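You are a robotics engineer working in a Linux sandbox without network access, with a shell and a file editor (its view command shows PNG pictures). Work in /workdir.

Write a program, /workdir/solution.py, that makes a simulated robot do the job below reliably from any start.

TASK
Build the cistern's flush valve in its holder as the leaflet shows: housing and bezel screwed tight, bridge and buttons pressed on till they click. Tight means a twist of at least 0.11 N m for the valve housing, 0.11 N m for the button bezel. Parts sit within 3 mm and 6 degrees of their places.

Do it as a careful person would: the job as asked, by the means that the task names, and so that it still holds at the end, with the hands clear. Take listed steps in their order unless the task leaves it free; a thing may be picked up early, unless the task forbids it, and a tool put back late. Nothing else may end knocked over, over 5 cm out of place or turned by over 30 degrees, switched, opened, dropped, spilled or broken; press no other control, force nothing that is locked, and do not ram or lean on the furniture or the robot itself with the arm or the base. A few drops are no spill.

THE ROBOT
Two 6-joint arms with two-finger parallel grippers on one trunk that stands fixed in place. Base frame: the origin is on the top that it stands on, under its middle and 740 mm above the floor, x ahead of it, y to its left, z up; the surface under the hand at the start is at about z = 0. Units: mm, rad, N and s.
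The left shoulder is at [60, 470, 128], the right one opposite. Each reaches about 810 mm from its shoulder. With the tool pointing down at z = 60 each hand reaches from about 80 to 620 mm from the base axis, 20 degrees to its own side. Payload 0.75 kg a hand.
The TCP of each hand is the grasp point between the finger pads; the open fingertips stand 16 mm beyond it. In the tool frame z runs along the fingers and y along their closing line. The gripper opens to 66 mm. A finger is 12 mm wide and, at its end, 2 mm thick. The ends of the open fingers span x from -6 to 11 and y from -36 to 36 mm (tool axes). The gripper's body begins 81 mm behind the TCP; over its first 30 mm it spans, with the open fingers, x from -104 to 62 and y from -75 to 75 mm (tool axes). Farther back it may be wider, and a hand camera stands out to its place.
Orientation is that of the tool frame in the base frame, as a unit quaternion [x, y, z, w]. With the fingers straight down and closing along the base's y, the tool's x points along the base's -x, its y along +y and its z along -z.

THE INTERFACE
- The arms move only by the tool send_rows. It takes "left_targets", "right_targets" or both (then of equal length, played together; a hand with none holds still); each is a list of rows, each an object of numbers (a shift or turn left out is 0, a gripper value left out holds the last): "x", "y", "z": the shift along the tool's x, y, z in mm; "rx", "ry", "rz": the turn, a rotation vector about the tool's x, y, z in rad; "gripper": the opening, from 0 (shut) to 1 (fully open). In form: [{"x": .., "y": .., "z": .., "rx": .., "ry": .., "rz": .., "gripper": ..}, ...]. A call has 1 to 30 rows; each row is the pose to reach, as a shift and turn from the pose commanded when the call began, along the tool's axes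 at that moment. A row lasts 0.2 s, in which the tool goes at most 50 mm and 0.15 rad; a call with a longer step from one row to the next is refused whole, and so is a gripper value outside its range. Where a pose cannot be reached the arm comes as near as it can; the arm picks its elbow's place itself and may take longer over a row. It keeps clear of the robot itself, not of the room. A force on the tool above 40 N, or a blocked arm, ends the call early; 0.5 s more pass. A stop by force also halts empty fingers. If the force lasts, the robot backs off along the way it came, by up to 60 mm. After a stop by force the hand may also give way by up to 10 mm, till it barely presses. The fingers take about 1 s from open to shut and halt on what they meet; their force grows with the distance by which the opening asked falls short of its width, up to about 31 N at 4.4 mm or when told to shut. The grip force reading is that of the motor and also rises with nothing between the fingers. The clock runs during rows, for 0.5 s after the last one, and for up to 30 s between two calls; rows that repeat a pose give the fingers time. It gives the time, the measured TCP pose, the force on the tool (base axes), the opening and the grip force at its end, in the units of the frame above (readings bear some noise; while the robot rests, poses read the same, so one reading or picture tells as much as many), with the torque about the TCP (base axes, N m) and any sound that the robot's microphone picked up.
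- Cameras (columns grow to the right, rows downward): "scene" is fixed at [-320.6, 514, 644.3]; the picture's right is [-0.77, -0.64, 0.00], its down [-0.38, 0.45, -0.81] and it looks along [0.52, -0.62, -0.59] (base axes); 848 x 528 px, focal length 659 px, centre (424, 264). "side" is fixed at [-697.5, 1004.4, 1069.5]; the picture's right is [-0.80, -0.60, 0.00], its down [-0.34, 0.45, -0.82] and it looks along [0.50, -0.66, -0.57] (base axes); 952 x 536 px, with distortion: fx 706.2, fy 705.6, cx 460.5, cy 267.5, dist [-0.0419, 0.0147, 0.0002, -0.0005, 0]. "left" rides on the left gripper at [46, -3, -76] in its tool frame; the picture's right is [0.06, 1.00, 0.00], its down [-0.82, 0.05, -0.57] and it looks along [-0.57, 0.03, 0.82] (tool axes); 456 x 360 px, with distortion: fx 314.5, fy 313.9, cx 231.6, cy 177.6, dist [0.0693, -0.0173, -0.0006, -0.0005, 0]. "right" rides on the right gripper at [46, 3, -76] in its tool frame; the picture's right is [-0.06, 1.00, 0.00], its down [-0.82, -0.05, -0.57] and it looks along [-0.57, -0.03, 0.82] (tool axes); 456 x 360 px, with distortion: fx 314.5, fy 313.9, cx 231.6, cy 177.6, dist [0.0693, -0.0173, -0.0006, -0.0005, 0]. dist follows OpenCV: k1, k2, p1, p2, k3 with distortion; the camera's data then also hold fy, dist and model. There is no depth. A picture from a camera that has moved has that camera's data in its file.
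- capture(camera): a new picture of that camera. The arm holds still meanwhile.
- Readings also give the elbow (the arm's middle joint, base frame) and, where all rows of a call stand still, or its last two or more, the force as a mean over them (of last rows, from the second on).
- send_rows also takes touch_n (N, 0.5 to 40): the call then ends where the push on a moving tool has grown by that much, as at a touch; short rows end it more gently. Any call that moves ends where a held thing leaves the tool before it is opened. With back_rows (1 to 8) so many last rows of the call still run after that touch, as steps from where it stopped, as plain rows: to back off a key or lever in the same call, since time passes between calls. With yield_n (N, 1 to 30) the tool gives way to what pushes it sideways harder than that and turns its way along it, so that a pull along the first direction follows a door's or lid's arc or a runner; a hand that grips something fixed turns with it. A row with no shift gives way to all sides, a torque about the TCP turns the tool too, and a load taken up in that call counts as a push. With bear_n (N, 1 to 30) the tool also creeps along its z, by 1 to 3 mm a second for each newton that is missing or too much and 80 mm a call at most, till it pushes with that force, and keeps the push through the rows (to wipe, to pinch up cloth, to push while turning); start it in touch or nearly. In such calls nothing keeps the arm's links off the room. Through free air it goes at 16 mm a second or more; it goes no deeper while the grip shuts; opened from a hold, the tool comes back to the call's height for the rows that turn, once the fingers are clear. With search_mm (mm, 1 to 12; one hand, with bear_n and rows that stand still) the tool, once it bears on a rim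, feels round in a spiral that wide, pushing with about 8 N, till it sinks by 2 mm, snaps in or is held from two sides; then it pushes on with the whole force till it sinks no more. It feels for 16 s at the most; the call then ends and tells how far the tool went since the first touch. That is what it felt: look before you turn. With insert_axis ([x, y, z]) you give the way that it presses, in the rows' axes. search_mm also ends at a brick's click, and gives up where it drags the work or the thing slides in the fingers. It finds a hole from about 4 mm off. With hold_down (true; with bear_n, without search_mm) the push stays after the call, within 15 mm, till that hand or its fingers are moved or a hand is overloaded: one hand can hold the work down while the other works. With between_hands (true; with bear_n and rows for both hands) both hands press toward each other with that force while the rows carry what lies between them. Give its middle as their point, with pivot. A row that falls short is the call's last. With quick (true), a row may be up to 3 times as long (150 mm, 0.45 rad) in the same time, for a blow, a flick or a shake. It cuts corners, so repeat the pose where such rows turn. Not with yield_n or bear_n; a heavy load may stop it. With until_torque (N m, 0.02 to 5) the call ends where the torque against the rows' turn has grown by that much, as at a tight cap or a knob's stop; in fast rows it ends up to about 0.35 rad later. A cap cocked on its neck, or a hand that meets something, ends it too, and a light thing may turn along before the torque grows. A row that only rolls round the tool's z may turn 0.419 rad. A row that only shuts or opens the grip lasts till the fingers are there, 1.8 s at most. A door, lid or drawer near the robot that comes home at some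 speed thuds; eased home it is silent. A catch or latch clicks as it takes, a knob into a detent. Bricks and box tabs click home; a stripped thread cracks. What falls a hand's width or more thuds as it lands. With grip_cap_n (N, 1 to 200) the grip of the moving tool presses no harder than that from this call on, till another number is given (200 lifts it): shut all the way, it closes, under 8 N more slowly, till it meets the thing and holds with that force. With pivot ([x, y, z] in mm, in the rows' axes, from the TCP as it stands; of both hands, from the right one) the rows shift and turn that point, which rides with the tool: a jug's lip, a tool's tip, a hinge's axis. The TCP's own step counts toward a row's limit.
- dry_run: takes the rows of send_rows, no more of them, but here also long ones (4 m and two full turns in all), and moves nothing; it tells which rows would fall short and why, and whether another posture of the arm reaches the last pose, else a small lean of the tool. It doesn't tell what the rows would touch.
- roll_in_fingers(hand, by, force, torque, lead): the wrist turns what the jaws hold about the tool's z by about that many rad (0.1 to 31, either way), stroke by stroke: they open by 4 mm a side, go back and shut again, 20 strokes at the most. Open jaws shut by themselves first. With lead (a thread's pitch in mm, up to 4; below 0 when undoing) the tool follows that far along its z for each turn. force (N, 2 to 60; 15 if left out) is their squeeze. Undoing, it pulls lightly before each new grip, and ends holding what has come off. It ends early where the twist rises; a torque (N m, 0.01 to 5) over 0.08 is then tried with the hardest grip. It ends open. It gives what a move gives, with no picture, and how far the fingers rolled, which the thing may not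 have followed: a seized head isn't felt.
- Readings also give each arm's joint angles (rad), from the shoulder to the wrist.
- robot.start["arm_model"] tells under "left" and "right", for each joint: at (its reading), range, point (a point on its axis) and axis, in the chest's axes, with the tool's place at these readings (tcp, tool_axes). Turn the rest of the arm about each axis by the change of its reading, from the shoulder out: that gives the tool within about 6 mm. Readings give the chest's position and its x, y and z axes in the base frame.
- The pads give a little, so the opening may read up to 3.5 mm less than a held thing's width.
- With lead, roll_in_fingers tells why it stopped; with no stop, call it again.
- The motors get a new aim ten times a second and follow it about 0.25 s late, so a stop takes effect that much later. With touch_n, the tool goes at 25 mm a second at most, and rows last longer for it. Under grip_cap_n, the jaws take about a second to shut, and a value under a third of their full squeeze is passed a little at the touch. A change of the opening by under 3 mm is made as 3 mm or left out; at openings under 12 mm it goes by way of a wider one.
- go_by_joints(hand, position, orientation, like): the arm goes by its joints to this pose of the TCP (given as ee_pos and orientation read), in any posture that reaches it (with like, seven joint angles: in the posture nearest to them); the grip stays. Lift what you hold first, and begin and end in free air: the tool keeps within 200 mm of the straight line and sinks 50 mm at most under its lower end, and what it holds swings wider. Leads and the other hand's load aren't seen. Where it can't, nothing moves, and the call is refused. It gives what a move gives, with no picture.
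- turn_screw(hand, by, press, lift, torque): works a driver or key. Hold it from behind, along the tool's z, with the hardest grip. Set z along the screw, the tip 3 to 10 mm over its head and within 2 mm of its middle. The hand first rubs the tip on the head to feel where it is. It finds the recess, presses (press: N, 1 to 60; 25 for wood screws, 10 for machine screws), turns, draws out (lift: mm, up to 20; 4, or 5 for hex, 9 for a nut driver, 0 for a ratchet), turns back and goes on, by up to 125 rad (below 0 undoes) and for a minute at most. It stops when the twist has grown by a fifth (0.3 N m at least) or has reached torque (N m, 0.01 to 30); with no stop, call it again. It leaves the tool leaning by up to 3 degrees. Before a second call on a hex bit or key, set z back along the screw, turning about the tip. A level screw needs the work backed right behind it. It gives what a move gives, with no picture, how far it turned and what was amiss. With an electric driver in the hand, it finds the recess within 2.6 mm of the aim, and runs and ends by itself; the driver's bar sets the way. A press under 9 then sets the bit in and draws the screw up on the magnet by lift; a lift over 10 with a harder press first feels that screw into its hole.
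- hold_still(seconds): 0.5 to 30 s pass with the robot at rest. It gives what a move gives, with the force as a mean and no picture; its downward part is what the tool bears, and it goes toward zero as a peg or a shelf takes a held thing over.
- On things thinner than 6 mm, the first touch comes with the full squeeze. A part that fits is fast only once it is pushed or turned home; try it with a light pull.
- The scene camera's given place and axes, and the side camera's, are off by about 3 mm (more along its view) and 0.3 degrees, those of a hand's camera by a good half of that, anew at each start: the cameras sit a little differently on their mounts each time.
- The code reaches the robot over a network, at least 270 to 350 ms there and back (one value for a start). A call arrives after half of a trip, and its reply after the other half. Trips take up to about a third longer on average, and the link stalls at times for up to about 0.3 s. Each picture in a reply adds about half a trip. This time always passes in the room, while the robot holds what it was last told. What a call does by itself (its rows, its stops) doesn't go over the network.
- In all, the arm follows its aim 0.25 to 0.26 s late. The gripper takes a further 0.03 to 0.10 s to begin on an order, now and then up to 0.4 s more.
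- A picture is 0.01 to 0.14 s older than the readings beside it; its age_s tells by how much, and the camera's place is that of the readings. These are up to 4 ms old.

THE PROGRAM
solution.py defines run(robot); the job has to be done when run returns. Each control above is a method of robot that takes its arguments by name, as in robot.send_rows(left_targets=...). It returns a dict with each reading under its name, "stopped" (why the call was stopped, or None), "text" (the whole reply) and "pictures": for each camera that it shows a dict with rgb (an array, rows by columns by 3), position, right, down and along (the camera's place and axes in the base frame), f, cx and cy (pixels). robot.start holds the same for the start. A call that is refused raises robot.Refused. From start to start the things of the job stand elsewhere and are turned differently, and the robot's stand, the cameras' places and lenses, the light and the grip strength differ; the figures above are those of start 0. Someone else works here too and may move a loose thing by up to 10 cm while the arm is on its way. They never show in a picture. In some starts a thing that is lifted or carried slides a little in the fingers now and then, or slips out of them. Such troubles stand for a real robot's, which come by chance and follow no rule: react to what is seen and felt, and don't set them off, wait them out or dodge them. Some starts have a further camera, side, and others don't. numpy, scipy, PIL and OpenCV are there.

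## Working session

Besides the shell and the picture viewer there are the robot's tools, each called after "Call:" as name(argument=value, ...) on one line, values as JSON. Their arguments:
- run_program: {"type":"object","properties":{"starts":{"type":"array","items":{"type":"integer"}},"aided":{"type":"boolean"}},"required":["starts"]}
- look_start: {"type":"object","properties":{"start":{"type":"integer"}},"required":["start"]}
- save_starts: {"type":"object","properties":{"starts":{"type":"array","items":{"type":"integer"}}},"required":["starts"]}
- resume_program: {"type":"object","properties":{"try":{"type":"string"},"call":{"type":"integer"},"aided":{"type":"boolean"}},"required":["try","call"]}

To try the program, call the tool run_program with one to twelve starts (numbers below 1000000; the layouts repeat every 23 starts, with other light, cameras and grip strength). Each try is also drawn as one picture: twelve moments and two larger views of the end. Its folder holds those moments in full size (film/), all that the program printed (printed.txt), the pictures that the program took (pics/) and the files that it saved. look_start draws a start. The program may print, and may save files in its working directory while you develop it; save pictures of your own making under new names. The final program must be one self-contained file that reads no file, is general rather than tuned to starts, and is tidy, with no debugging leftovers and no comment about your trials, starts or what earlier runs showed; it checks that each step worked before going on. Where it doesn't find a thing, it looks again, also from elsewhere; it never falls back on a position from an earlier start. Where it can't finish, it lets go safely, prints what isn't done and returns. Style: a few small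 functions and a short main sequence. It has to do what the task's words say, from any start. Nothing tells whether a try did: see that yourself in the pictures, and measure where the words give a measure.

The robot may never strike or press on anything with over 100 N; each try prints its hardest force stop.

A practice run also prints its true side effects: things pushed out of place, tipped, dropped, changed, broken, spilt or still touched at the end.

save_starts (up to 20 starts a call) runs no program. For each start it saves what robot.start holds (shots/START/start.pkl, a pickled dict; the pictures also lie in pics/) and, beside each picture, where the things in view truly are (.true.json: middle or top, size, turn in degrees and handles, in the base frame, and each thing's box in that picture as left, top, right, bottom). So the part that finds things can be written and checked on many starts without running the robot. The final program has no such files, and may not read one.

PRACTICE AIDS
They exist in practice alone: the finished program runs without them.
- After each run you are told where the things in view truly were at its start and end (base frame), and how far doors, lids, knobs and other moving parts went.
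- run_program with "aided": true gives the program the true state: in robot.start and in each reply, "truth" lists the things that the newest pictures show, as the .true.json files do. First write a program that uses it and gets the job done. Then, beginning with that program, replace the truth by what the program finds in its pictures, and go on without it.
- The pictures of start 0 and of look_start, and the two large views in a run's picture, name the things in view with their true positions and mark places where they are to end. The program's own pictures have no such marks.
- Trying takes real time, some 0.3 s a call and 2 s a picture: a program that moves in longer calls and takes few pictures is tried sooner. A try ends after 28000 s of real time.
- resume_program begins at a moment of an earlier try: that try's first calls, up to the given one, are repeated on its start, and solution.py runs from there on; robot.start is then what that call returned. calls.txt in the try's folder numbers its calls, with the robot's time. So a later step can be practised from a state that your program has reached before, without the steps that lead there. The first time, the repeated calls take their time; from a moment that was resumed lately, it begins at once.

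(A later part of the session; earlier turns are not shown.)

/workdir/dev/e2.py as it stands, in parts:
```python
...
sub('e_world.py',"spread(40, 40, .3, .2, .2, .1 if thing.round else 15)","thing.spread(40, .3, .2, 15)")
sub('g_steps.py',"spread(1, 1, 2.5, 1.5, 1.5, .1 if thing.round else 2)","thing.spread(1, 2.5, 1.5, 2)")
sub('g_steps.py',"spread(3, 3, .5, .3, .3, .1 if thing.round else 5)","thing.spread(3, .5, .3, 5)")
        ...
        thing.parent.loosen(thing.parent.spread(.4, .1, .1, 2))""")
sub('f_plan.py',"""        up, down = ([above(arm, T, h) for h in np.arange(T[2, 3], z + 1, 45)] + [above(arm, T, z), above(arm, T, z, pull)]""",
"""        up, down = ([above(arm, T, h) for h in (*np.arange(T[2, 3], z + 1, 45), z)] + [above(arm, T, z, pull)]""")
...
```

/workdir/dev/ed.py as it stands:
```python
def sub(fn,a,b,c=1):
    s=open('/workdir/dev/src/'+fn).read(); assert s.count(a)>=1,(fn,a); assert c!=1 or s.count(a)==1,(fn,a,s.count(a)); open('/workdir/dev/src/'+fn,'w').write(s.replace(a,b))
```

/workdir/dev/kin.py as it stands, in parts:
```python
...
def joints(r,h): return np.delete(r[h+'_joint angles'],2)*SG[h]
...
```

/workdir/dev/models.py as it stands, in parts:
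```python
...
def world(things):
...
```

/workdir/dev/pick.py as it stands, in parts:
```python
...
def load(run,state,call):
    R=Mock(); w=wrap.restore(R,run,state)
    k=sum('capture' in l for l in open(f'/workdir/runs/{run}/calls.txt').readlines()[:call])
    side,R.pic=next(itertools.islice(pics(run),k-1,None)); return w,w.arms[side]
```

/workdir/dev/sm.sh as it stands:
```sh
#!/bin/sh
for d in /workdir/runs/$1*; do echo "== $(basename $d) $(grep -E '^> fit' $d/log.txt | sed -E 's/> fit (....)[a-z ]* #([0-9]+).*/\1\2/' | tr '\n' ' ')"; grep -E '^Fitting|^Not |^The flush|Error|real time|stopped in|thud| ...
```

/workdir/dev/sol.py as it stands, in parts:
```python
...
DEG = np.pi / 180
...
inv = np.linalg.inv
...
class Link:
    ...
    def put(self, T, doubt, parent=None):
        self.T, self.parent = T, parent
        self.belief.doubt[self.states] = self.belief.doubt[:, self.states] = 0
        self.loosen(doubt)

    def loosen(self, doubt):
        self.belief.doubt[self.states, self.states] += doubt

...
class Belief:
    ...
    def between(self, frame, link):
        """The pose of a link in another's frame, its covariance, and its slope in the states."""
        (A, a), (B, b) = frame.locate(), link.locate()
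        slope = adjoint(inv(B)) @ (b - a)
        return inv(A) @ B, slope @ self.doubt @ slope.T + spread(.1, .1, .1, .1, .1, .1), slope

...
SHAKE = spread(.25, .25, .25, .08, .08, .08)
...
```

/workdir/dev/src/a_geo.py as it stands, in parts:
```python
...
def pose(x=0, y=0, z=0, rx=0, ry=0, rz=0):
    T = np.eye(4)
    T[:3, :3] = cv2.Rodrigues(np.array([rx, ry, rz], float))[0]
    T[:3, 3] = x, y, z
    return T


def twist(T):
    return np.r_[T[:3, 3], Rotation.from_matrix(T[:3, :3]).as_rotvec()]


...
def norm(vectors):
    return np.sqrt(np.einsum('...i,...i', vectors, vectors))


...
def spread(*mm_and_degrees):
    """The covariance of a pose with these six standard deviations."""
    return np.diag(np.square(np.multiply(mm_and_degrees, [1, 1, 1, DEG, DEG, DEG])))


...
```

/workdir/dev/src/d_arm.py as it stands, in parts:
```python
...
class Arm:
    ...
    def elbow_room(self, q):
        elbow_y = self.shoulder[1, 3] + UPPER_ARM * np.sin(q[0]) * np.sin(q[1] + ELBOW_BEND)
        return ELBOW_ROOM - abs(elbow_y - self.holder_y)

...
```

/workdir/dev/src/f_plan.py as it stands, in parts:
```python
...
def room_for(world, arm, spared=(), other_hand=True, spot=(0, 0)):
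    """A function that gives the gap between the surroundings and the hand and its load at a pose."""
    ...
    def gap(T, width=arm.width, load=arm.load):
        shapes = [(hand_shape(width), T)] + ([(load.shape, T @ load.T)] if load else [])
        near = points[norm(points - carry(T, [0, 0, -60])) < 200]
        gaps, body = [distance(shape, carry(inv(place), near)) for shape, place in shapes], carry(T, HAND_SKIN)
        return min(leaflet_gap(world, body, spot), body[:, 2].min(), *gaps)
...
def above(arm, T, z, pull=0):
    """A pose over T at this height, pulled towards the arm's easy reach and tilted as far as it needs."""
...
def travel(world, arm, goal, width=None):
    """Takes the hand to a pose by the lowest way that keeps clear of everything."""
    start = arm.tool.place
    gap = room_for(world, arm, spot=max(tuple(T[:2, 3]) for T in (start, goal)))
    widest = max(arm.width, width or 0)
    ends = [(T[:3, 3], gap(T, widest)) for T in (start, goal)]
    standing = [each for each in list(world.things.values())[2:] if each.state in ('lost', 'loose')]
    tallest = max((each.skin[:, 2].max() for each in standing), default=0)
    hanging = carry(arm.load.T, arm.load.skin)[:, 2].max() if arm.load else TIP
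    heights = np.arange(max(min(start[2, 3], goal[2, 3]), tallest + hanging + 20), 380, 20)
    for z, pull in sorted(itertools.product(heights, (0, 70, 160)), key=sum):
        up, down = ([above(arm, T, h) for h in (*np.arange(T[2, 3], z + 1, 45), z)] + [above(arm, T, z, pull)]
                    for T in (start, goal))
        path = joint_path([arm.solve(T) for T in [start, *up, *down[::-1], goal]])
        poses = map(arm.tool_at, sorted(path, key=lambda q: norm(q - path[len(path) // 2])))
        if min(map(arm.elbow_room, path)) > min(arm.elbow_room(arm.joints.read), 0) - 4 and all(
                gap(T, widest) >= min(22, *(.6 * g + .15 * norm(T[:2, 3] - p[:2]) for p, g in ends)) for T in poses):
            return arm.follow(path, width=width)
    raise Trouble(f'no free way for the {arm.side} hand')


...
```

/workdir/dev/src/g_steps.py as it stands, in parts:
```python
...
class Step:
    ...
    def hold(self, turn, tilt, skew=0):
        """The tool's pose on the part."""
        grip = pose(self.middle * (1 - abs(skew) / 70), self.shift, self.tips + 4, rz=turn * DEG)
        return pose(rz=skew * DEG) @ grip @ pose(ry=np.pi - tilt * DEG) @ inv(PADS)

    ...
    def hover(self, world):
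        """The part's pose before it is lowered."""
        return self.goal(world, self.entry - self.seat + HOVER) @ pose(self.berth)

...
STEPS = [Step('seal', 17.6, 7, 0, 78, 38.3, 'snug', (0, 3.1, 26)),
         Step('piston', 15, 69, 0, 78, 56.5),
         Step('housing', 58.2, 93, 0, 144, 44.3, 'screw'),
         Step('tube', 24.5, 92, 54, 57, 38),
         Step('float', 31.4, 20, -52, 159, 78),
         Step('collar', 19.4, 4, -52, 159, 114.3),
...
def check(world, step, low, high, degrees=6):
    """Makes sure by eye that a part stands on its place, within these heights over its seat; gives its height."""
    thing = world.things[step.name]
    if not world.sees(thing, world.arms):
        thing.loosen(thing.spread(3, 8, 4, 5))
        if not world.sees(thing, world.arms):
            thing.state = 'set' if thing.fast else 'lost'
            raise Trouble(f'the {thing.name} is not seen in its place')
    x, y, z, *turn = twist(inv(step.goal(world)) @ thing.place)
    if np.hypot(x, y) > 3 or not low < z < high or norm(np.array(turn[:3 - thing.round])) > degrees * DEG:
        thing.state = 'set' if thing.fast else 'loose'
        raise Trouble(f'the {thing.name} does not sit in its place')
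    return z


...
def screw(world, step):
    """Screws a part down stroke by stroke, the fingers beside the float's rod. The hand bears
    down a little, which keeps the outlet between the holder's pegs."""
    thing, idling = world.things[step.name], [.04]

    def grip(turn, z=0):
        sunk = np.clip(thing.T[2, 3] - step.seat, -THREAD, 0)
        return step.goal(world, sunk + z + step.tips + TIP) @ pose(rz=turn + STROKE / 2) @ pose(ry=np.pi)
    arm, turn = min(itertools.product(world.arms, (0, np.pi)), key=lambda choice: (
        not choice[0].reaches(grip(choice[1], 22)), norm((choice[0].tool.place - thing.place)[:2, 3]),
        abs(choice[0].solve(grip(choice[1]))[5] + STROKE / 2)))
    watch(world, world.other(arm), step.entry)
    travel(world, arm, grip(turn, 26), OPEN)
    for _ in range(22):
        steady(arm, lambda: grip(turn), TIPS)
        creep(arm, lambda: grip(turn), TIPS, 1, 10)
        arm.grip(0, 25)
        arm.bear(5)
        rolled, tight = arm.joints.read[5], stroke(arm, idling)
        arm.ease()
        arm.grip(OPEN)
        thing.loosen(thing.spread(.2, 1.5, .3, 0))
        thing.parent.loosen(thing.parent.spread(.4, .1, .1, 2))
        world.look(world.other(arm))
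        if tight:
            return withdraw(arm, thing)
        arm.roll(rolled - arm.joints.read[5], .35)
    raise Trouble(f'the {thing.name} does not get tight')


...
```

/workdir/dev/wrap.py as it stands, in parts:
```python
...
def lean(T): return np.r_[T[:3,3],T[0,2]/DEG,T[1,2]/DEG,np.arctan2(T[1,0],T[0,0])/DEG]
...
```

Call:
run_program(starts=[124,126,131,133,137,135,130,122], aided=true)

```text
start 124: the program ran to its end; ended at 1262 s after 848 calls; force stops 0; side effects: none; picture: runs/034_start124/film.png
truly, at the start (base frame, mm): rubber seal middle [209.0, 119.0, 9.0], turned -118.0 degrees; valve piston middle [-28.0, 95.0, 44.0], turned -115.0 degrees; overflow tube middle [170.0, -242.0, 63.0], turned -90.0 degrees; float middle [221.0, 240.0, 18.0], turned -122.0 degrees; stop collar middle [233.0, 363.0, 7.0], turned -53.0 degrees; push rod middle [170.0, -152.0, 30.0], turned -90.0 degrees; push rod middle [170.0, -192.0, 30.0], turned -90.0 degrees; valve housing middle [14.0, 264.0, 55.0], turned -87.0 degrees; valve bridge middle [24.0, -170.0, 17.0], turned -59.0 degrees; button bezel middle [190.0, -349.0, 22.0], turned -79.0 degrees; large flush button middle [-10.0, -285.0, 11.0], turned -110.0 degrees; small flush button middle [81.0, -329.0, 11.0], turned -105.0 degrees; leaflet middle [395.0, -58.0, 133.0], turned -101.0 degrees; valve outlet middle [130.0, -6.0, 81.0], turned -90.0 degrees
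truly, at the end (base frame, mm): rubber seal middle [131.0, 0.0, 47.0], turned -106.0 degrees; valve piston middle [131.0, -1.0, 100.0], turned -15.0 degrees; overflow tube middle [127.0, -54.0, 93.0], turned -63.0 degrees; float middle [134.0, 51.0, 96.0], turned -159.0 degrees; stop collar middle [134.0, 51.0, 121.0], turned -72.0 degrees; push rod middle [131.0, -10.0, 174.0], turned -82.0 degrees; push rod middle [132.0, 9.0, 174.0], turned -82.0 degrees; valve housing middle [131.0, -1.0, 93.0], turned -69.0 degrees; valve bridge middle [131.0, -5.0, 157.0], turned -93.0 degrees; button bezel middle [131.0, -1.0, 184.0], turned -34.0 degrees; large flush button middle [130.0, -10.0, 207.0], turned -94.0 degrees; small flush button middle [132.0, 11.0, 207.0], turned -93.0 degrees; valve outlet middle [131.0, -6.0, 81.0], turned -93.0 degrees; leaflet middle [395.0, -58.0, 133.0], turned -101.0 degrees

start 126: the program ran to its end; ended at 1447 s after 903 calls; force stops 0; side effects: none; picture: runs/034_start126/film.png
truly, at the start (base frame, mm): rubber seal middle [157.0, 136.0, 9.0], turned -61.0 degrees; valve piston middle [-26.0, 127.0, 44.0], turned -90.0 degrees; overflow tube middle [170.0, -242.0, 63.0], turned -90.0 degrees; float middle [262.0, 220.0, 18.0], turned -65.0 degrees; stop collar middle [185.0, 223.0, 7.0], turned -129.0 degrees; push rod middle [170.0, -152.0, 30.0], turned -90.0 degrees; push rod middle [170.0, -192.0, 30.0], turned -90.0 degrees; valve housing middle [31.0, 264.0, 55.0], turned -101.0 degrees; valve bridge middle [33.0, -163.0, 17.0], turned -65.0 degrees; button bezel middle [278.0, -307.0, 22.0], turned -125.0 degrees; large flush button middle [20.0, -297.0, 11.0], turned -61.0 degrees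; small flush button middle [91.0, -326.0, 11.0], turned -92.0 degrees; leaflet middle [473.0, 111.0, 133.0], turned -93.0 degrees; valve outlet middle [130.0, -6.0, 81.0], turned -90.0 degrees
truly, at the end (base frame, mm): rubber seal middle [131.0, 1.0, 47.0], turned -48.0 degrees; valve piston middle [131.0, 1.0, 100.0], turned 58.0 degrees; overflow tube middle [128.0, -53.0, 93.0], turned -63.0 degrees; float middle [134.0, 52.0, 96.0], turned -99.0 degrees; stop collar middle [134.0, 52.0, 121.0], turned -162.0 degrees; push rod middle [131.0, -9.0, 174.0], turned -91.0 degrees; push rod middle [132.0, 11.0, 174.0], turned -89.0 degrees; valve housing middle [131.0, 0.0, 93.0], turned -89.0 degrees; valve bridge middle [131.0, -4.0, 157.0], turned -94.0 degrees; button bezel middle [131.0, 0.0, 184.0], turned -52.0 degrees; large flush button middle [130.0, -9.0, 207.0], turned -93.0 degrees; small flush button middle [132.0, 12.0, 207.0], turned -95.0 degrees; leaflet middle [473.0, 111.0, 133.0], turned -93.0 degrees; valve outlet middle [131.0, -5.0, 81.0], turned -93.0 degrees

start 131: the program ran to its end; ended at 1308 s after 821 calls; force stops 0; side effects: none; picture: runs/034_start131/film.png
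truly, at the start (base frame, mm): rubber seal middle [121.0, 172.0, 9.0], turned -98.0 degrees; valve piston middle [-22.0, 130.0, 44.0], turned -64.0 degrees; overflow tube middle [170.0, -242.0, 63.0], turned -90.0 degrees; float middle [201.0, 210.0, 18.0], turned -114.0 degrees; stop collar middle [35.0, 210.0, 7.0], turned -92.0 degrees; push rod middle [170.0, -152.0, 30.0], turned -90.0 degrees; push rod middle [170.0, -192.0, 30.0], turned -90.0 degrees; valve housing middle [52.0, 274.0, 55.0], turned -113.0 degrees; valve bridge middle [-16.0, -178.0, 17.0], turned -76.0 degrees; button bezel middle [186.0, -363.0, 22.0], turned -52.0 degrees; large flush button middle [85.0, -249.0, 11.0], turned -76.0 degrees; small flush button middle [20.0, -318.0, 11.0], turned -108.0 degrees; leaflet middle [390.0, 71.0, 133.0], turned -99.0 degrees; valve outlet middle [130.0, -6.0, 81.0], turned -90.0 degrees
truly, at the end (base frame, mm): rubber seal middle [131.0, 0.0, 47.0], turned -101.0 degrees; valve piston middle [131.0, -1.0, 100.0], turned -83.0 degrees; overflow tube middle [127.0, -55.0, 93.0], turned -64.0 degrees; float middle [134.0, 51.0, 96.0], turned -149.0 degrees; stop collar middle [134.0, 51.0, 121.0], turned -85.0 degrees; push rod middle [131.0, 10.0, 174.0], turned -89.0 degrees; push rod middle [130.0, -11.0, 174.0], turned -60.0 degrees; valve housing middle [131.0, -1.0, 93.0], turned -101.0 degrees; valve bridge middle [130.0, -6.0, 157.0], turned -94.0 degrees; button bezel middle [131.0, -1.0, 184.0], turned -6.0 degrees; large flush button middle [130.0, -10.0, 207.0], turned -94.0 degrees; small flush button middle [132.0, 11.0, 207.0], turned -95.0 degrees; leaflet middle [390.0, 71.0, 133.0], turned -99.0 degrees; valve outlet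 middle [131.0, -6.0, 81.0], turned -93.0 degrees

start 133: the program ran to its end; ended at 1365 s after 951 calls; force stops 0; side effects: none; picture: runs/034_start133/film.png
truly, at the start (base frame, mm): rubber seal middle [118.0, 160.0, 9.0], turned -54.0 degrees; valve piston middle [20.0, 117.0, 44.0], turned -88.0 degrees; overflow tube middle [170.0, -242.0, 63.0], turned -90.0 degrees; float middle [200.0, 179.0, 18.0], turned -103.0 degrees; stop collar middle [154.0, 269.0, 7.0], turned -51.0 degrees; push rod middle [170.0, -152.0, 30.0], turned -90.0 degrees; push rod middle [170.0, -192.0, 30.0], turned -90.0 degrees; valve housing middle [61.0, 276.0, 55.0], turned -105.0 degrees; valve bridge middle [50.0, -159.0, 17.0], turned -70.0 degrees; button bezel middle [284.0, -323.0, 22.0], turned -120.0 degrees; large flush button middle [72.0, -304.0, 11.0], turned -103.0 degrees; small flush button middle [154.0, -332.0, 11.0], turned -80.0 degrees; leaflet middle [390.0, 16.0, 133.0], turned -78.0 degrees; valve outlet middle [130.0, -6.0, 81.0], turned -90.0 degrees
truly, at the end (base frame, mm): rubber seal middle [130.0, -1.0, 47.0], turned 4.0 degrees; valve piston middle [130.0, -1.0, 100.0], turned -104.0 degrees; overflow tube middle [128.0, -55.0, 93.0], turned -63.0 degrees; float middle [132.0, 51.0, 96.0], turned -113.0 degrees; stop collar middle [132.0, 51.0, 121.0], turned -67.0 degrees; push rod middle [129.0, -11.0, 174.0], turned -60.0 degrees; push rod middle [131.0, 9.0, 174.0], turned -104.0 degrees; valve housing middle [130.0, -1.0, 93.0], turned -102.0 degrees; valve bridge middle [130.0, -6.0, 157.0], turned -93.0 degrees; button bezel middle [130.0, -1.0, 184.0], turned -72.0 degrees; large flush button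 middle [129.0, -10.0, 207.0], turned -92.0 degrees; small flush button middle [131.0, 11.0, 207.0], turned -93.0 degrees; valve outlet middle [130.0, -7.0, 81.0], turned -92.0 degrees; leaflet middle [390.0, 16.0, 133.0], turned -78.0 degrees

start 137: the program ran to its end; ended at 1198 s after 723 calls; force stops 0; side effects: none; picture: runs/034_start137/film.png
truly, at the start (base frame, mm): rubber seal middle [113.0, 165.0, 9.0], turned -119.0 degrees; valve piston middle [-8.0, 166.0, 44.0], turned -113.0 degrees; overflow tube middle [170.0, -242.0, 63.0], turned -90.0 degrees; float middle [184.0, 149.0, 18.0], turned -70.0 degrees; stop collar middle [152.0, 354.0, 7.0], turned -99.0 degrees; push rod middle [170.0, -152.0, 30.0], turned -90.0 degrees; push rod middle [170.0, -192.0, 30.0], turned -90.0 degrees; valve housing middle [65.0, 326.0, 55.0], turned -125.0 degrees; valve bridge middle [47.0, -191.0, 17.0], turned -83.0 degrees; button bezel middle [238.0, -303.0, 22.0], turned -94.0 degrees; large flush button middle [55.0, -309.0, 11.0], turned -75.0 degrees; small flush button middle [-40.0, -309.0, 11.0], turned -135.0 degrees; leaflet middle [349.0, 138.0, 133.0], turned -81.0 degrees; valve outlet middle [130.0, -5.0, 81.0], turned -90.0 degrees
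truly, at the end (base frame, mm): rubber seal middle [131.0, 0.0, 47.0], turned -78.0 degrees; valve piston middle [131.0, -1.0, 100.0], turned -89.0 degrees; overflow tube middle [128.0, -54.0, 93.0], turned -63.0 degrees; float middle [134.0, 51.0, 96.0], turned -88.0 degrees; stop collar middle [134.0, 51.0, 121.0], turned -130.0 degrees; push rod middle [131.0, 9.0, 174.0], turned -82.0 degrees; push rod middle [130.0, -11.0, 174.0], turned -82.0 degrees; valve housing middle [131.0, -1.0, 93.0], turned -124.0 degrees; valve bridge middle [131.0, -5.0, 157.0], turned -93.0 degrees; button bezel middle [131.0, -1.0, 184.0], turned -70.0 degrees; large flush button middle [130.0, -10.0, 207.0], turned -93.0 degrees; small flush button middle [131.0, 11.0, 207.0], turned -93.0 degrees; leaflet middle [349.0, 138.0, 133.0], turned -81.0 degrees; valve outlet middle [130.0, -6.0, 81.0], turned -93.0 degrees

start 135: the program ran to its end; ended at 551 s after 290 calls; force stops 0; side effects: none; picture: runs/034_start135/film.png
truly, at the start (base frame, mm): rubber seal middle [171.0, 60.0, 9.0], turned -115.0 degrees; valve piston middle [52.0, 96.0, 44.0], turned -101.0 degrees; overflow tube middle [170.0, -292.0, 63.0], turned -90.0 degrees; float middle [123.0, 157.0, 18.0], turned -104.0 degrees; stop collar middle [110.0, 318.0, 7.0], turned -98.0 degrees; push rod middle [170.0, -202.0, 30.0], turned -90.0 degrees; push rod middle [170.0, -242.0, 30.0], turned -90.0 degrees; valve housing middle [23.0, 262.0, 55.0], turned -111.0 degrees; valve bridge middle [9.0, -145.0, 17.0], turned -69.0 degrees; button bezel middle [227.0, -412.0, 22.0], turned -101.0 degrees; large flush button middle [89.0, -266.0, 11.0], turned -99.0 degrees; small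 flush button middle [83.0, -315.0, 11.0], turned -121.0 degrees
truly, at the end (base frame, mm): rubber seal middle [131.0, -49.0, 47.0], turned -87.0 degrees; valve piston middle [131.0, -49.0, 100.0], turned -89.0 degrees; overflow tube middle [170.0, -292.0, 63.0], turned -90.0 degrees; float middle [123.0, 157.0, 18.0], turned -104.0 degrees; stop collar middle [110.0, 318.0, 7.0], turned -98.0 degrees; push rod middle [170.0, -202.0, 30.0], turned -90.0 degrees; push rod middle [170.0, -242.0, 30.0], turned -90.0 degrees; valve housing middle [131.0, -49.0, 93.0], turned -78.0 degrees; valve bridge middle [9.0, -145.0, 17.0], turned -69.0 degrees; button bezel middle [227.0, -412.0, 22.0], turned -101.0 degrees; large flush button middle [89.0, -266.0, 11.0], turned -99.0 degrees; small flush button middle [83.0, -315.0, 11.0], turned -121.0 degrees; valve outlet middle [131.0, -55.0, 81.0], turned -93.0 degrees

start 130: the program ran to its end; ended at 1414 s after 944 calls; force stops 0; side effects: none; picture: runs/034_start130/film.png
truly, at the start (base frame, mm): rubber seal middle [73.0, 148.0, 9.0], turned -102.0 degrees; valve piston middle [-29.0, 114.0, 44.0], turned -79.0 degrees; overflow tube middle [170.0, -242.0, 63.0], turned -90.0 degrees; float middle [233.0, 233.0, 18.0], turned -58.0 degrees; stop collar middle [119.0, 227.0, 7.0], turned -71.0 degrees; push rod middle [170.0, -152.0, 30.0], turned -90.0 degrees; push rod middle [170.0, -192.0, 30.0], turned -90.0 degrees; valve housing middle [-15.0, 222.0, 55.0], turned -93.0 degrees; valve bridge middle [-16.0, -137.0, 17.0], turned -82.0 degrees; button bezel middle [249.0, -301.0, 22.0], turned -90.0 degrees; large flush button middle [58.0, -284.0, 11.0], turned -64.0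 degrees; small flush button middle [17.0, -351.0, 11.0], turned -106.0 degrees; leaflet middle [435.0, -104.0, 133.0], turned -82.0 degrees; valve outlet middle [130.0, -6.0, 81.0], turned -90.0 degrees
truly, at the end (base frame, mm): rubber seal middle [131.0, 0.0, 47.0], turned -76.0 degrees; valve piston middle [131.0, -1.0, 100.0], turned -112.0 degrees; overflow tube middle [129.0, -55.0, 93.0], turned -63.0 degrees; float middle [133.0, 51.0, 96.0], turned -90.0 degrees; stop collar middle [133.0, 51.0, 121.0], turned -86.0 degrees; push rod middle [130.0, -11.0, 174.0], turned -81.0 degrees; push rod middle [131.0, 9.0, 174.0], turned -82.0 degrees; valve housing middle [131.0, -1.0, 93.0], turned -62.0 degrees; valve bridge middle [131.0, -6.0, 157.0], turned -93.0 degrees; button bezel middle [131.0, -1.0, 184.0], turned -10.0 degrees; large flush button middle [130.0, -10.0, 207.0], turned -93.0 degrees; small flush button middle [132.0, 11.0, 207.0], turned -96.0 degrees; leaflet middle [435.0, -104.0, 133.0], turned -82.0 degrees; valve outlet middle [131.0, -6.0, 81.0], turned -92.0 degrees

start 122: the program ran to its end; ended at 1423 s after 965 calls; force stops 0; side effects: none; picture: runs/034_start122/film.png
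truly, at the start (base frame, mm): rubber seal middle [61.0, 111.0, 9.0], turned -87.0 degrees; valve piston middle [26.0, 204.0, 44.0], turned -63.0 degrees; overflow tube middle [170.0, -242.0, 63.0], turned -90.0 degrees; float middle [165.0, 188.0, 18.0], turned -124.0 degrees; stop collar middle [239.0, 278.0, 7.0], turned -109.0 degrees; push rod middle [170.0, -152.0, 30.0], turned -90.0 degrees; push rod middle [170.0, -192.0, 30.0], turned -90.0 degrees; valve housing middle [29.0, 318.0, 55.0], turned -60.0 degrees; valve bridge middle [-17.0, -131.0, 17.0], turned -84.0 degrees; button bezel middle [282.0, -285.0, 22.0], turned -98.0 degrees; large flush button middle [71.0, -307.0, 11.0], turned -49.0 degrees; small flush button middle [180.0, -378.0, 11.0], turned -87.0 degrees; leaflet middle [380.0, 4.0, 133.0], turned -102.0 degrees; valve outlet middle [130.0, -6.0, 81.0], turned -90.0 degrees
truly, at the end (base frame, mm): rubber seal middle [130.0, 0.0, 47.0], turned -82.0 degrees; valve piston middle [130.0, -1.0, 100.0], turned -51.0 degrees; overflow tube middle [127.0, -54.0, 93.0], turned -63.0 degrees; float middle [133.0, 51.0, 96.0], turned -143.0 degrees; stop collar middle [133.0, 51.0, 121.0], turned -125.0 degrees; push rod middle [130.0, -11.0, 174.0], turned -78.0 degrees; push rod middle [131.0, 9.0, 174.0], turned -81.0 degrees; valve housing middle [130.0, -1.0, 93.0], turned -42.0 degrees; valve bridge middle [130.0, -5.0, 157.0], turned -93.0 degrees; button bezel middle [130.0, -1.0, 184.0], turned -24.0 degrees; large flush button middle [130.0, -10.0, 207.0], turned -93.0 degrees; small flush button middle [131.0, 11.0, 207.0], turned -92.0 degrees; valve outlet middle [130.0, -6.0, 81.0], turned -93.0 degrees; leaflet middle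 [380.0, 4.0, 133.0], turned -102.0 degrees
```

```bash
cd /workdir/dev; sh sm.sh 034; cat seg.sh ov.py
```

```text
== 034_start122 seal36 seal46 seal55 pist94 hous123 tube241 floa271 coll311 brid343 firs395 seco426 beze455 smal599 larg905 
 2 Fitting the seal: the seal is not where it was.
 1 The flush valve is built.
 1 real time 2269 cpu 195
== 034_start124 seal36 pist76 hous109 tube232 floa267 coll306 brid353 firs400 seco429 beze458 smal602 larg785 
 1 The flush valve is built.
 1 real time 2014 cpu 160
== 034_start126 seal36 pist77 pist111 hous142 tube277 floa312 coll354 brid388 firs435 seco465 beze495 smal635 larg843 
 1 Fitting the piston: no free way for the left hand.
 1 The flush valve is built.
 1 real time 2192 cpu 170
== 034_start130 seal36 pist80 hous115 tube237 floa272 coll314 brid356 firs405 seco435 beze464 smal609 smal806 larg882 
 1 ! 800 send_rows {} stopped in row 24 (right hand): the arm was blocked (arm near the robot's body); the commanded pose is now the measured one
 1 TROUBLE in travel the right arm was stopped: stopped in row 24 (right hand): the arm was blocked (arm near the robot's body); the commanded pose is now the measured on
 1 TROUBLE in take the right arm was stopped: stopped in row 24 (right hand): the arm was blocked (arm near the robot's body); the commanded pose is now the measured one
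 1 TROUBLE in fit the right arm was stopped: stopped in row 24 (right hand): the arm was blocked (arm near the robot's body); the commanded pose is now the measured one
 1 Fitting the small button: the right arm was stopped: stopped in row 24 (right hand): the arm was blocked (arm near the robot's body); the commanded pose is now the measur
 1 The flush valve is built.
 1 real time 2238 cpu 167
== 034_start131 seal36 pist75 hous105 tube233 floa265 coll305 brid340 firs390 seco424 seco462 beze492 smal639 larg760 
 1 Fitting the second rod: the second rod does not sit in its place.
 1 The flush valve is built.
 1 real time 2229 cpu 175
== 034_start133 seal36 pist74 hous105 tube237 floa269 coll313 brid355 firs404 seco436 beze468 smal604 smal854 larg897 
 1 Fitting the small button: the small button does not sit in its place.
 1 The flush valve is built.
 1 real time 2160 cpu 156
== 034_start135 seal36 pist77 hous109 hous245 hous253 hous261 hous271 hous279 
 6 Fitting the housing: the housing does not sit in its place.
 1 Not done: housing, tube, float, collar, bridge, first rod, second rod, bezel, small button, large button.
 1 real time 820 cpu 114
== 034_start137 seal36 pist74 hous104 tube229 floa261 coll300 brid363 firs414 seco445 beze475 smal616 larg673 
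 1 The flush valve is built.
 1 real time 1979 cpu 134
#!/bin/sh
# seg.sh run from to : log between call numbers
awk -v a=$2 -v b=$3 '{ if ($1=="mv"||$1=="look"||$1=="!") n=$2; if (n>=a && n<=b) print }' /workdir/runs/$1/log.txt | grep -v -E '> (creep|steady|travel|watch|plan|find|grasp|survey)|TROUBLE|hardest at .. N.} None' | sed -E 's/ +/ /g; s/\{.grip_cap_n.: 200\}//; s/ (small|large) button / /; s/^ mv ([0-9]+) (.) [0-9]+ (part)?/\1\2 /; s/ w ([0-9]+)\.[0-9]/ w\1/; s/-0 /0 /g;s/ look / L/' | cut -c1-170
import sys
from common import *
run=glob.glob(f'/workdir/runs/{sys.argv[1]}*')[0]; have=[int(f[:4]) for f in os.listdir(run+'/ov')]
ims=[cv2.imread(f'{run}/ov/{min(have,key=lambda h:abs(h-int(n))):04d}.jpg') for n in sys.argv[2:]]
sheet(ims,min(len(ims),2 if len(ims) in(2,4) else 3),scale=.75 if len(ims)<3 else .6 if len(ims)==4 else .5)
```

```bash
cd /workdir/dev; sh seg.sh 034_start135 125 262 | grep -E '^ ?L|>|Fitt'; python ov.py 034_start135 139 140 242 243 244 245
```

```text
 L128 l housing loose 0.68 [-312.2 -107.4 0.5 -0.0 -0.1 90.0] true[-312 -107] z[0 110] tilt 0 yaw -21 
 > bring housing #129 t=280
 L131 l housing held - [-310.7 -107.8 48.7 -0.6 -0.2 -30.4] grip[0.6 0.1 1.6 0.1 -0.3] true[-311 -107] z[47 158] tilt 1 yaw -21 
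 > lower housing #132 t=288
 L133 l housing held - [1.2 0.9 157.7 0.2 0.2 -0.4] grip[0.6 0.1 1.6 0.1 -0.3] true[1 2] z[157 268] tilt 1 yaw 9 
 L134 r housing held 0.39 [0.3 0.9 157.9 0.1 0.1 -0.4] grip[-0.3 0.1 1.8 0.1 -0.4] true[1 2] z[157 268] tilt 1 yaw 9 
 L136 l housing held - [0.0 1.6 152.8 0.5 0.0 0.3] grip[-0.3 0.1 1.8 0.1 -0.4] true[1 2] z[152 263] tilt 1 yaw 9 
 L137 r housing held 0.39 [0.3 1.4 152.6 0.1 0.1 0.2] grip[-0.0 -0.1 1.6 0.0 -0.9] true[1 2] z[152 263] tilt 1 yaw 9 
 > let_go housing #155 t=319
 > check housing #158 t=326
 L159 l housing set - [0.0 0.0 44.3 -0.0 -0.0 0.0] true[0 0] z[44 154] tilt 0 yaw 8 
 L160 r housing set 0.40 [1.1 -0.2 45.1 -1.0 0.3 0.0] true[0 0] z[44 154] tilt 0 yaw 8 | low pisto:0.19 
 > screw housing #160 t=326
 L171 r housing set 0.37 [1.6 -0.1 43.9 -1.4 0.2 0.0] true[1 1] z[43 153] tilt 0 yaw -89 | low pisto:0.22 
 L179 r housing set 0.38 [2.0 -0.2 42.9 -1.7 0.1 0.0] true[1 -0] z[42 152] tilt 0 yaw 171 | low pisto:0.24 
 L188 r housing set 0.41 [2.2 -0.2 42.1 -1.8 0.1 0.0] true[0 -0] z[42 152] tilt 0 yaw 72 | low pisto:0.15 
 L196 r housing set 0.41 [2.5 -0.1 41.1 -2.0 -0.1 0.0] true[1 1] z[41 151] tilt 0 yaw -29 | low pisto:0.21 
 L204 r housing set 0.41 [2.7 -0.1 40.2 -2.1 -0.0 0.0] true[1 1] z[40 150] tilt 0 yaw -127 | low pisto:0.24 
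 L214 r housing set 0.42 [2.9 0.0 39.2 -2.2 -0.0 0.0] true[1 -0] z[39 149] tilt 0 yaw 132 | low pisto:0.14 
 L223 r housing set 0.43 [3.0 -0.0 38.3 -2.3 -0.0 0.0] true[1 1] z[38 148] tilt 0 yaw 33 | low pisto:0.20 
 L236 r housing set 0.41 [3.1 0.1 37.8 -2.4 0.2 0.0] true[0 -0] z[38 148] tilt 0 yaw 15 | low pisto:0.12 
 > check housing #237 t=468
 L238 l housing set 0.52 [3.0 -0.1 37.9 -1.6 0.0 -0.0] true[0 -0] z[38 148] tilt 0 yaw 15 
 L239 r housing set 0.42 [3.1 -0.1 38.0 -1.7 0.0 -0.0] true[0 -0] z[38 148] tilt 0 yaw 15 | low pisto:0.14 
Fitting the housing: the housing does not sit in its place.
> recover housing #239 t=468
> fit housing #245 t=480
 > check housing #245 t=480
 L246 l housing set 0.63 [3.0 -0.1 37.9 -1.6 -0.0 0.0] true[0 -0] z[38 148] tilt 0 yaw 15 
 L247 r housing set 0.42 [3.0 -0.1 38.0 -1.6 0.0 -0.0] true[0 -0] z[38 148] tilt 0 yaw 15 | low pisto:0.18 
Fitting the housing: the housing does not sit in its place.
> recover housing #247 t=480
> fit housing #253 t=492
 > check housing #253 t=492
 L254 l housing set 0.77 [3.0 -0.1 37.9 -1.6 -0.0 -0.0] true[0 -0] z[38 148] tilt 0 yaw 15 
 L255 r housing set 0.43 [3.1 -0.1 37.9 -1.7 -0.0 -0.0] true[0 -0] z[38 148] tilt 0 yaw 15 | low pisto:0.24 
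Fitting the housing: the housing does not sit in its place.
> recover housing #255 t=492
> fit housing #261 t=504
 > check housing #261 t=504
 L262 l housing set - [3.1 -0.1 37.9 -1.7 -0.0 -0.0] true[0 -0] z[38 148] tilt 0 yaw 15 
```

View /workdir/dev/m.png

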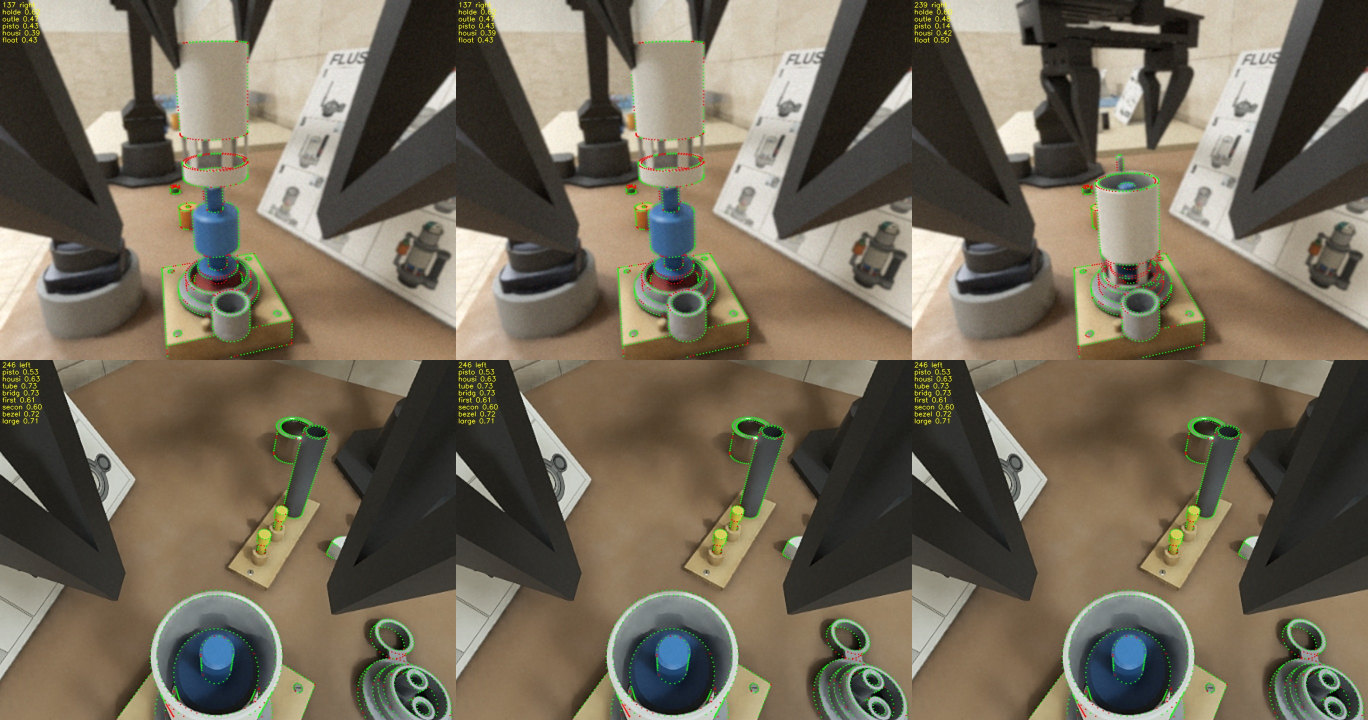

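```bash
cd /workdir/dev; sh seg.sh 034_start131 440 462; echo; sh seg.sh 034_start133 825 856; echo; sh seg.sh 034_start126 90 112
```

```text
 L440 l second rod held 0.70 [10.9 0.8 190.3 -0.8 -0.2 -0.2] grip[0.4 0.1 0.5 0.0 -0.3] true[-9 -1] z[152 196] tilt 0 yaw 3 true[11 0] z[190 235] tilt 1 yaw 30 
441r [8.8 0.5 182.4 -0.3 -0.1 0.3] F [0 -1 -1] M-0.04 w11 
 L442 r second rod held 0.41 [9.1 -0.1 181.8 -0.6 0.2 0.2] grip[0.2 -0.1 0.1 -0.2 -0.6] true[-9 -1] z[152 196] tilt 0 yaw 3 true[10 0] z[182 227] tilt 1 yaw 31 
 L443 l second rod held 0.59 [9.1 -0.1 182.0 -0.5 0.2 0.2] grip[0.3 -0.1 0.3 -0.2 -0.5] true[-9 -1] z[152 196] tilt 0 yaw 3 true[10 0] z[182 227] tilt 1 yaw 31 
444r [9.1 1.1 179.7 -0.1 -0.2 -0.1] F [0 -1 -1] M0.00 w11 
445r [9.7 -0.1 179.8 -0.1 -0.2 -0.1] F [0 -1 -1] M0.04 w11 
446r [11.2 -1.1 173.1 0.1 0.4 0.4] F [0 -1 1] M-0.01 w11 
447r [9.6 -0.4 167.8 0.4 0.1 0.1] F [0 -1 -0] M-0.02 w11 
448r [9.4 -0.5 161.3 0.3 0.1 0.1] F [0 -1 -0] M-0.00 w11 
449r [9.5 -0.5 155.3 0.2 -0.0 -0.1] F [0 -1 0] M0.04 w11 
450r [9.2 -0.3 152.0 0.6 -0.1 -0.1] F [-1 -2 10] M-0.01 w11 
 > let_go second rod #450 t=770
451r [9.1 0.1 153.4 0.5 -0.2 0.0] F [0 1 0] M-0.02 w11 
452r tip[-0.7 0.8 32.7] F [0 -1 -1] M-0.06 w24 
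453r tip[0.9 0.6 66.9] F [0 1 1] M-0.00 w24 
 > check second rod #453 t=775
 L454 l second rod set 0.30 [10.0 -0.0 152.3 -0.0 -0.0 -0.0] true[-9 0] z[152 196] tilt 0 yaw 3 true[11 0] z[152 196] tilt 0 yaw 32 
 L455 r second rod set 0.47 [10.4 -0.0 155.1 0.1 0.1 -0.0] true[-9 0] z[152 196] tilt 0 yaw 3 true[11 0] z[152 196] tilt 0 yaw 32 
Fitting the second rod: the second rod does not sit in its place.
> recover second rod #455 t=775
456l tip[-189.1 -36.7 50.1] F [0 2 -1] M-0.02 w65 
457l tip[-189.1 -36.6 50.1] F [0 1 -1] M-0.04 w65 
458l tip[-189.1 -36.6 50.1] F [0 1 -1] M-0.06 w65 
459l tip[-189.5 -36.1 80.6] F [1 -4 -7] M0.02 w65 
460r tip[-0.3 0.7 64.2] F [1 -1 -1] M-0.01 w24 
461r tip[-0.7 0.8 64.2] F [0 -1 -2] M0.02 w37 
462r tip[0.1 0.9 92.0] F [0 1 1] M-0.00 w37 
> fit second rod #462 t=788
 chosen None ['right', (0, 180), (0, 180)]
 > take second rod #462 t=788

825r [0.0 -0.2 220.8 -0.4 0.1 -0.2] F [0 1 1] M0.01 w39 
 > lower #825 t=1177
 L826 r held 0.72 [-0.2 -0.0 221.2 -0.7 0.2 -0.3] grip[-0.7 0.1 0.0 -0.1 0.2] true[-11 0] z[222 244] tilt 1 yaw 0 
 L827 l held 0.55 [0.4 -0.1 222.8 -0.2 0.3 -0.2] grip[-0.2 0.1 1.1 -0.2 0.7] true[-11 0] z[222 244] tilt 1 yaw 0 
828r [-0.3 2.3 214.5 -0.5 0.1 -0.3] F [0 -1 -3] M-0.04 w39 
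 L829 r held 0.70 [-1.1 2.4 214.1 -0.9 0.2 -0.3] grip[-0.6 0.1 0.1 -0.2 0.1] true[-13 2] z[214 237] tilt 1 yaw 0 
 L830 l held 0.50 [-0.7 2.3 215.0 -0.7 0.1 -0.3] grip[-0.3 0.1 0.8 -0.1 0.4] true[-13 2] z[214 237] tilt 1 yaw 0 
831r [0.7 2.4 210.9 -0.2 -0.2 0.0] F [-1 -1 -2] M-0.01 w39 
832r [-0.6 -2.3 210.6 0.1 0.2 0.3] F [0 -2 -2] M-0.05 w39 
833r [0.9 -2.0 210.9 -0.4 0.0 0.1] F [0 1 -8] M0.00 w39 
834r [0.7 -1.1 210.8 -0.3 -0.1 0.1] F [-1 -1 -5] M-0.01 w39 
835r [0.2 1.2 210.5 -0.0 0.2 0.1] F [0 -1 -4] M-0.01 w39 
836r [0.0 1.6 211.6 0.2 0.1 0.0] F [0 -1 -3] M0.06 w39 
837r [0.2 0.5 211.5 0.2 -0.1 0.1] F [-1 1 -5] M0.04 w39 
838r [0.6 -0.4 202.8 -0.3 -0.1 0.1] F [0 -1 -2] M0.05 w39 
839r [-0.5 -0.1 197.5 0.3 -0.1 0.1] F [0 -1 1] M0.01 w39 
840r [-0.4 -0.3 197.3 0.9 -0.2 -0.4] F [1 1 1] M-0.01 w39 
841r [-0.2 -0.2 197.1 1.1 -0.1 -0.3] F [0 -1 8] M-0.04 w39 
842r [-0.1 -0.2 197.1 1.0 0.0 -0.3] F [0 3 10] M0.02 w39 
 > let_go #842 t=1200
843r [0.4 -0.3 197.4 0.9 0.2 -0.3] F [0 -1 0] M0.01 w39 
844r tip[-4.2 -0.2 14.4] F [0 1 -1] M-0.01 w52 
845r tip[-4.8 0.2 45.4] F [0 1 1] M0.04 w52 
 > check #845 t=1205
 L846 l set 0.53 [0.2 -0.2 197.6 0.2 -0.8 -0.4] true[-12 0] z[198 220] tilt 0 yaw -3 
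 L847 r set 0.57 [-0.6 -0.3 197.9 -0.1 -0.0 -3.6] true[-12 0] z[198 220] tilt 0 yaw -3 
Fitting the small button: the does not sit in its place.
> recover #847 t=1205
848l tip[-169.3 -48.5 55.7] F [0 0 -4] M-0.02 w65 
849l tip[-169.3 -48.5 55.7] F [0 -1 -4] M-0.01 w65 
850l tip[-169.1 -48.5 82.8] F [0 -2 -0] M-0.03 w65 
851r tip[-3.8 0.7 45.2] F [0 1 2] M-0.01 w52 
852r tip[-4.4 0.7 45.1] F [0 -1 -3] M-0.01 w52 
853r tip[-4.7 0.9 44.8] F [0 -1 -2] M0.01 w66 
854r tip[-7.6 2.3 75.3] F [0 2 -6] M0.09 w66 
> fit #854 t=1219
 chosen None ['left', (0, 0), (0, 0)]
 > take #854 t=1219
855r tip[182.2 -13.5 56.1] F [0 -3 -0] M-0.03 w66 
856l tip[-3.4 -0.7 53.3] F [0 -1 1] M-0.00 w65 

 L90 l piston held 0.71 [-128.3 -154.3 47.8 -0.2 0.6 -47.1] grip[0.1 0.1 0.7 0.1 -0.1] true[-128 -156] z[47 135] tilt 0 yaw 0 
Fitting the piston: no free way for the left hand.
> recover piston #90 t=210
91l [-128.3 -153.6 47.5 -0.2 0.5 -47.0] F [0 -1 -6] M0.04 w14 
92l [-128.7 -153.1 75.8 -0.0 0.3 -47.1] F [0 -1 -8] M0.03 w14 
 > put_down piston #92 t=215
 > bring piston #92 t=215
93l [-129.1 -151.7 120.2 -0.0 0.2 -46.9] F [-1 -1 -9] M0.01 w14 
 L94 l piston held 0.66 [-129.3 -152.2 120.4 0.1 0.5 -46.9] grip[0.2 0.0 0.7 0.0 -0.1] true[-128 -154] z[119 207] tilt 0 yaw 0 
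95l [-186.2 13.6 127.1 0.5 0.2 114.1] F [-1 0 -2] M-0.00 w14 
96l [-113.9 36.9 21.6 -0.5 0.1 119.9] F [0 2 0] M-0.05 w14 
 > lower piston #96 t=228
 L97 l piston held 0.73 [-114.4 36.9 22.1 -0.4 0.1 119.8] grip[-0.0 0.1 1.0 0.1 -0.2] true[-116 36] z[20 109] tilt 1 yaw 167 
 L98 r piston held 0.63 [-114.4 36.7 21.4 -0.4 0.1 119.9] grip[-0.0 0.2 0.7 0.1 -0.1] true[-116 36] z[20 109] tilt 1 yaw 167 
99l [-116.7 35.8 15.4 -0.1 0.0 119.9] F [0 2 -0] M0.06 w14 
100l [-117.6 35.6 10.4 -0.1 0.0 119.9] F [-1 1 -0] M-0.02 w14 
 L101 l piston held 0.74 [-118.0 34.9 10.6 0.1 -0.0 119.9] grip[-0.0 0.1 1.1 0.1 -0.2] true[-119 34] z[9 98] tilt 0 yaw 167 
 L102 r piston held 0.59 [-118.0 34.8 10.1 0.1 0.0 119.9] grip[0.0 0.2 0.8 0.1 -0.1] true[-119 34] z[9 98] tilt 0 yaw 167 
103l [-118.4 34.4 5.8 0.4 0.2 120.3] F [-1 2 -1] M0.01 w14 
104l [-118.8 34.5 1.0 0.2 0.0 120.5] F [-1 3 6] M0.02 w14 
 > let_go piston #104 t=240
105l [-117.3 34.5 0.8 -0.2 0.1 120.1] F [0 2 2] M0.04 w14 
106l [-117.4 34.5 0.8 -0.2 0.1 120.1] F [0 0 1] M0.04 w14 
107l tip[-0.5 -0.9 68.8] F [0 1 -2] M0.02 w27 
108l tip[0.3 -1.4 109.9] F [0 -2 -8] M-0.02 w27 
109r tip[-203.8 -226.1 152.6] F [0 0 -2] M-0.08 w66 
110r tip[-203.8 -226.1 152.6] F [0 0 -3] M-0.06 w66 
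111r tip[-204.2 -226.4 180.5] F [1 4 -5] M-0.02 w66 
> fit piston #111 t=252
 chosen None ['left', (0, -105), (0, 0)]
 > take piston #111 t=252
112r tip[-201.3 -223.7 155.2] F [-1 -6 0] M-0.01 w66 
```

```bash
cd /workdir/dev; cat > e3.py <<'E'
from ed import sub
sub('g_steps.py',"""    x, y, z, *turn = twist(inv(step.goal(world)) @ thing.place)
    if np.hypot(x, y) > 3 or not low < z < high or norm(np.array(turn[:3 - thing.round])) > degrees * DEG:
        thing.state""","""    middle, slack = pose(*thing.middle), np.sqrt(world.belief.between(thing.parent, thing)[1][2, 2])
    x, y, z, *turn = twist(inv(step.goal(world) @ middle) @ thing.place @ middle)
    askew = norm(np.array(turn[:2] if thing.round else turn)) > degrees * DEG
    if np.hypot(x, y) > 3 or askew or not low - slack < z < high + slack:
        thing.state""")
sub('g_steps.py',"""        thing.loosen(thing.spread(.2, 1.5, .3, 0))
""","""        thing.put(pose(z=thing.T[2, 3]), thing.spread(.5, 1.7, .5, 0), thing.parent)
""")
sub('f_plan.py',"""    for z, pull in sorted(itertools.product(heights, (0, 70, 160)), key=sum):
""","""    for room, (z, pull) in itertools.product((22, 12), sorted(itertools.product(heights, (0, 70, 160)), key=sum)):
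""")
sub('f_plan.py',"""        if min(map(arm.elbow_room, path)) > min(arm.elbow_room(arm.joints.read), 0) - 4 and all(
                gap(T, widest) >= min(22, *(.6 * g + .15 * norm(T[:2, 3] - p[:2]) for p, g in ends)) for T in poses):
""","""        if min(map(arm.elbow_room, path)) > min(arm.elbow_room(arm.joints.read), 0) - 4 and all(
                gap(T, widest) >= min(room, *(.6 * g + .15 * norm(T[:2, 3] - xy) for xy, g in ends)) for T in poses):
""")
sub('f_plan.py',"ends = [(T[:3, 3], gap","ends = [(T[:2, 3], gap")
E
python e3.py; sh mk.sh; cat pick.py; ls ../runs/034_start126/state*; cat > t14.py <<'E'
from pick import *
w,a=load('034_start126',77,90)
import pickle
mv=[m for m in pickle.load(open('../runs/034_start126/moves.pkl','rb')) if m[0]<=90]
for arm in w.arms:
    m=[m for m in mv if m[1]==arm.side][-1]; arm.joints.read=m[5]
t=w.things['piston']; st=STEPS[1]; t.hold=st.hold(0,0); t.put(inv(t.hold),SHAKE,a.tool); t.state='held'; a.load=t; a.width=14
a.follow=lambda p,**k: print('ok',len(p))
goal=st.hover(w)@inv(t.T); gap=room_for(w,a)
print(wrap.lean(a.tool.place),wrap.lean(goal),gap(a.tool.place),gap(goal),[ (z,round(gap(above(a,a.tool.place,z))),round(gap(above(a,goal,z)))) for z in range(120,380,20)])
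travel(w,a,goal)
E
python t14.py
```

```text
"""loads the world of a run and the picture of a call"""
from off2 import *
import wrap
def load(run,state,call):
    R=Mock(); w=wrap.restore(R,run,state)
    k=sum('capture' in l for l in open(f'/workdir/runs/{run}/calls.txt').readlines()[:call])
    side,R.pic=next(itertools.islice(pics(run),k-1,None)); return w,w.arms[side]
../runs/034_start126/state_111.pkl
../runs/034_start126/state_142.pkl
../runs/034_start126/state_188.pkl
../runs/034_start126/state_277.pkl
../runs/034_start126/state_312.pkl
../runs/034_start126/state_354.pkl
../runs/034_start126/state_36.pkl
../runs/034_start126/state_388.pkl
../runs/034_start126/state_420.pkl
../runs/034_start126/state_435.pkl
../runs/034_start126/state_465.pkl
../runs/034_start126/state_495.pkl
../runs/034_start126/state_530.pkl
../runs/034_start126/state_635.pkl
../runs/034_start126/state_77.pkl
../runs/034_start126/state_829.pkl
../runs/034_start126/state_843.pkl
../runs/034_start126/state_887.pkl
[-40.5 122.4 131.7  -0.5  -0.3  44.8] [118.7  -1.6 181.    0.1  -0.1  91.9] 19.94107026123916 18.0 [(120, 20, 18), (140, 16, 18), (160, 16, 18), (180, 11, 18), (200, 8, 27), (220, 7, 27), (240, 7, 29), (260, 7, 33), (280, 7, 46), (300, 9, 89), (320, 8, 109), (340, 8, 110), (360, 11, 120)]Traceback (most recent call last):
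  File "/workdir/dev/t14.py", line 11, in <module>
    travel(w,a,goal)
    ~~~~~~^^^^^^^^^^
  File "/workdir/dev/sol.py", line 832, in travel
    raise Trouble(f'no free way for the {arm.side} hand')
sol.Trouble: no free way for the left hand
```

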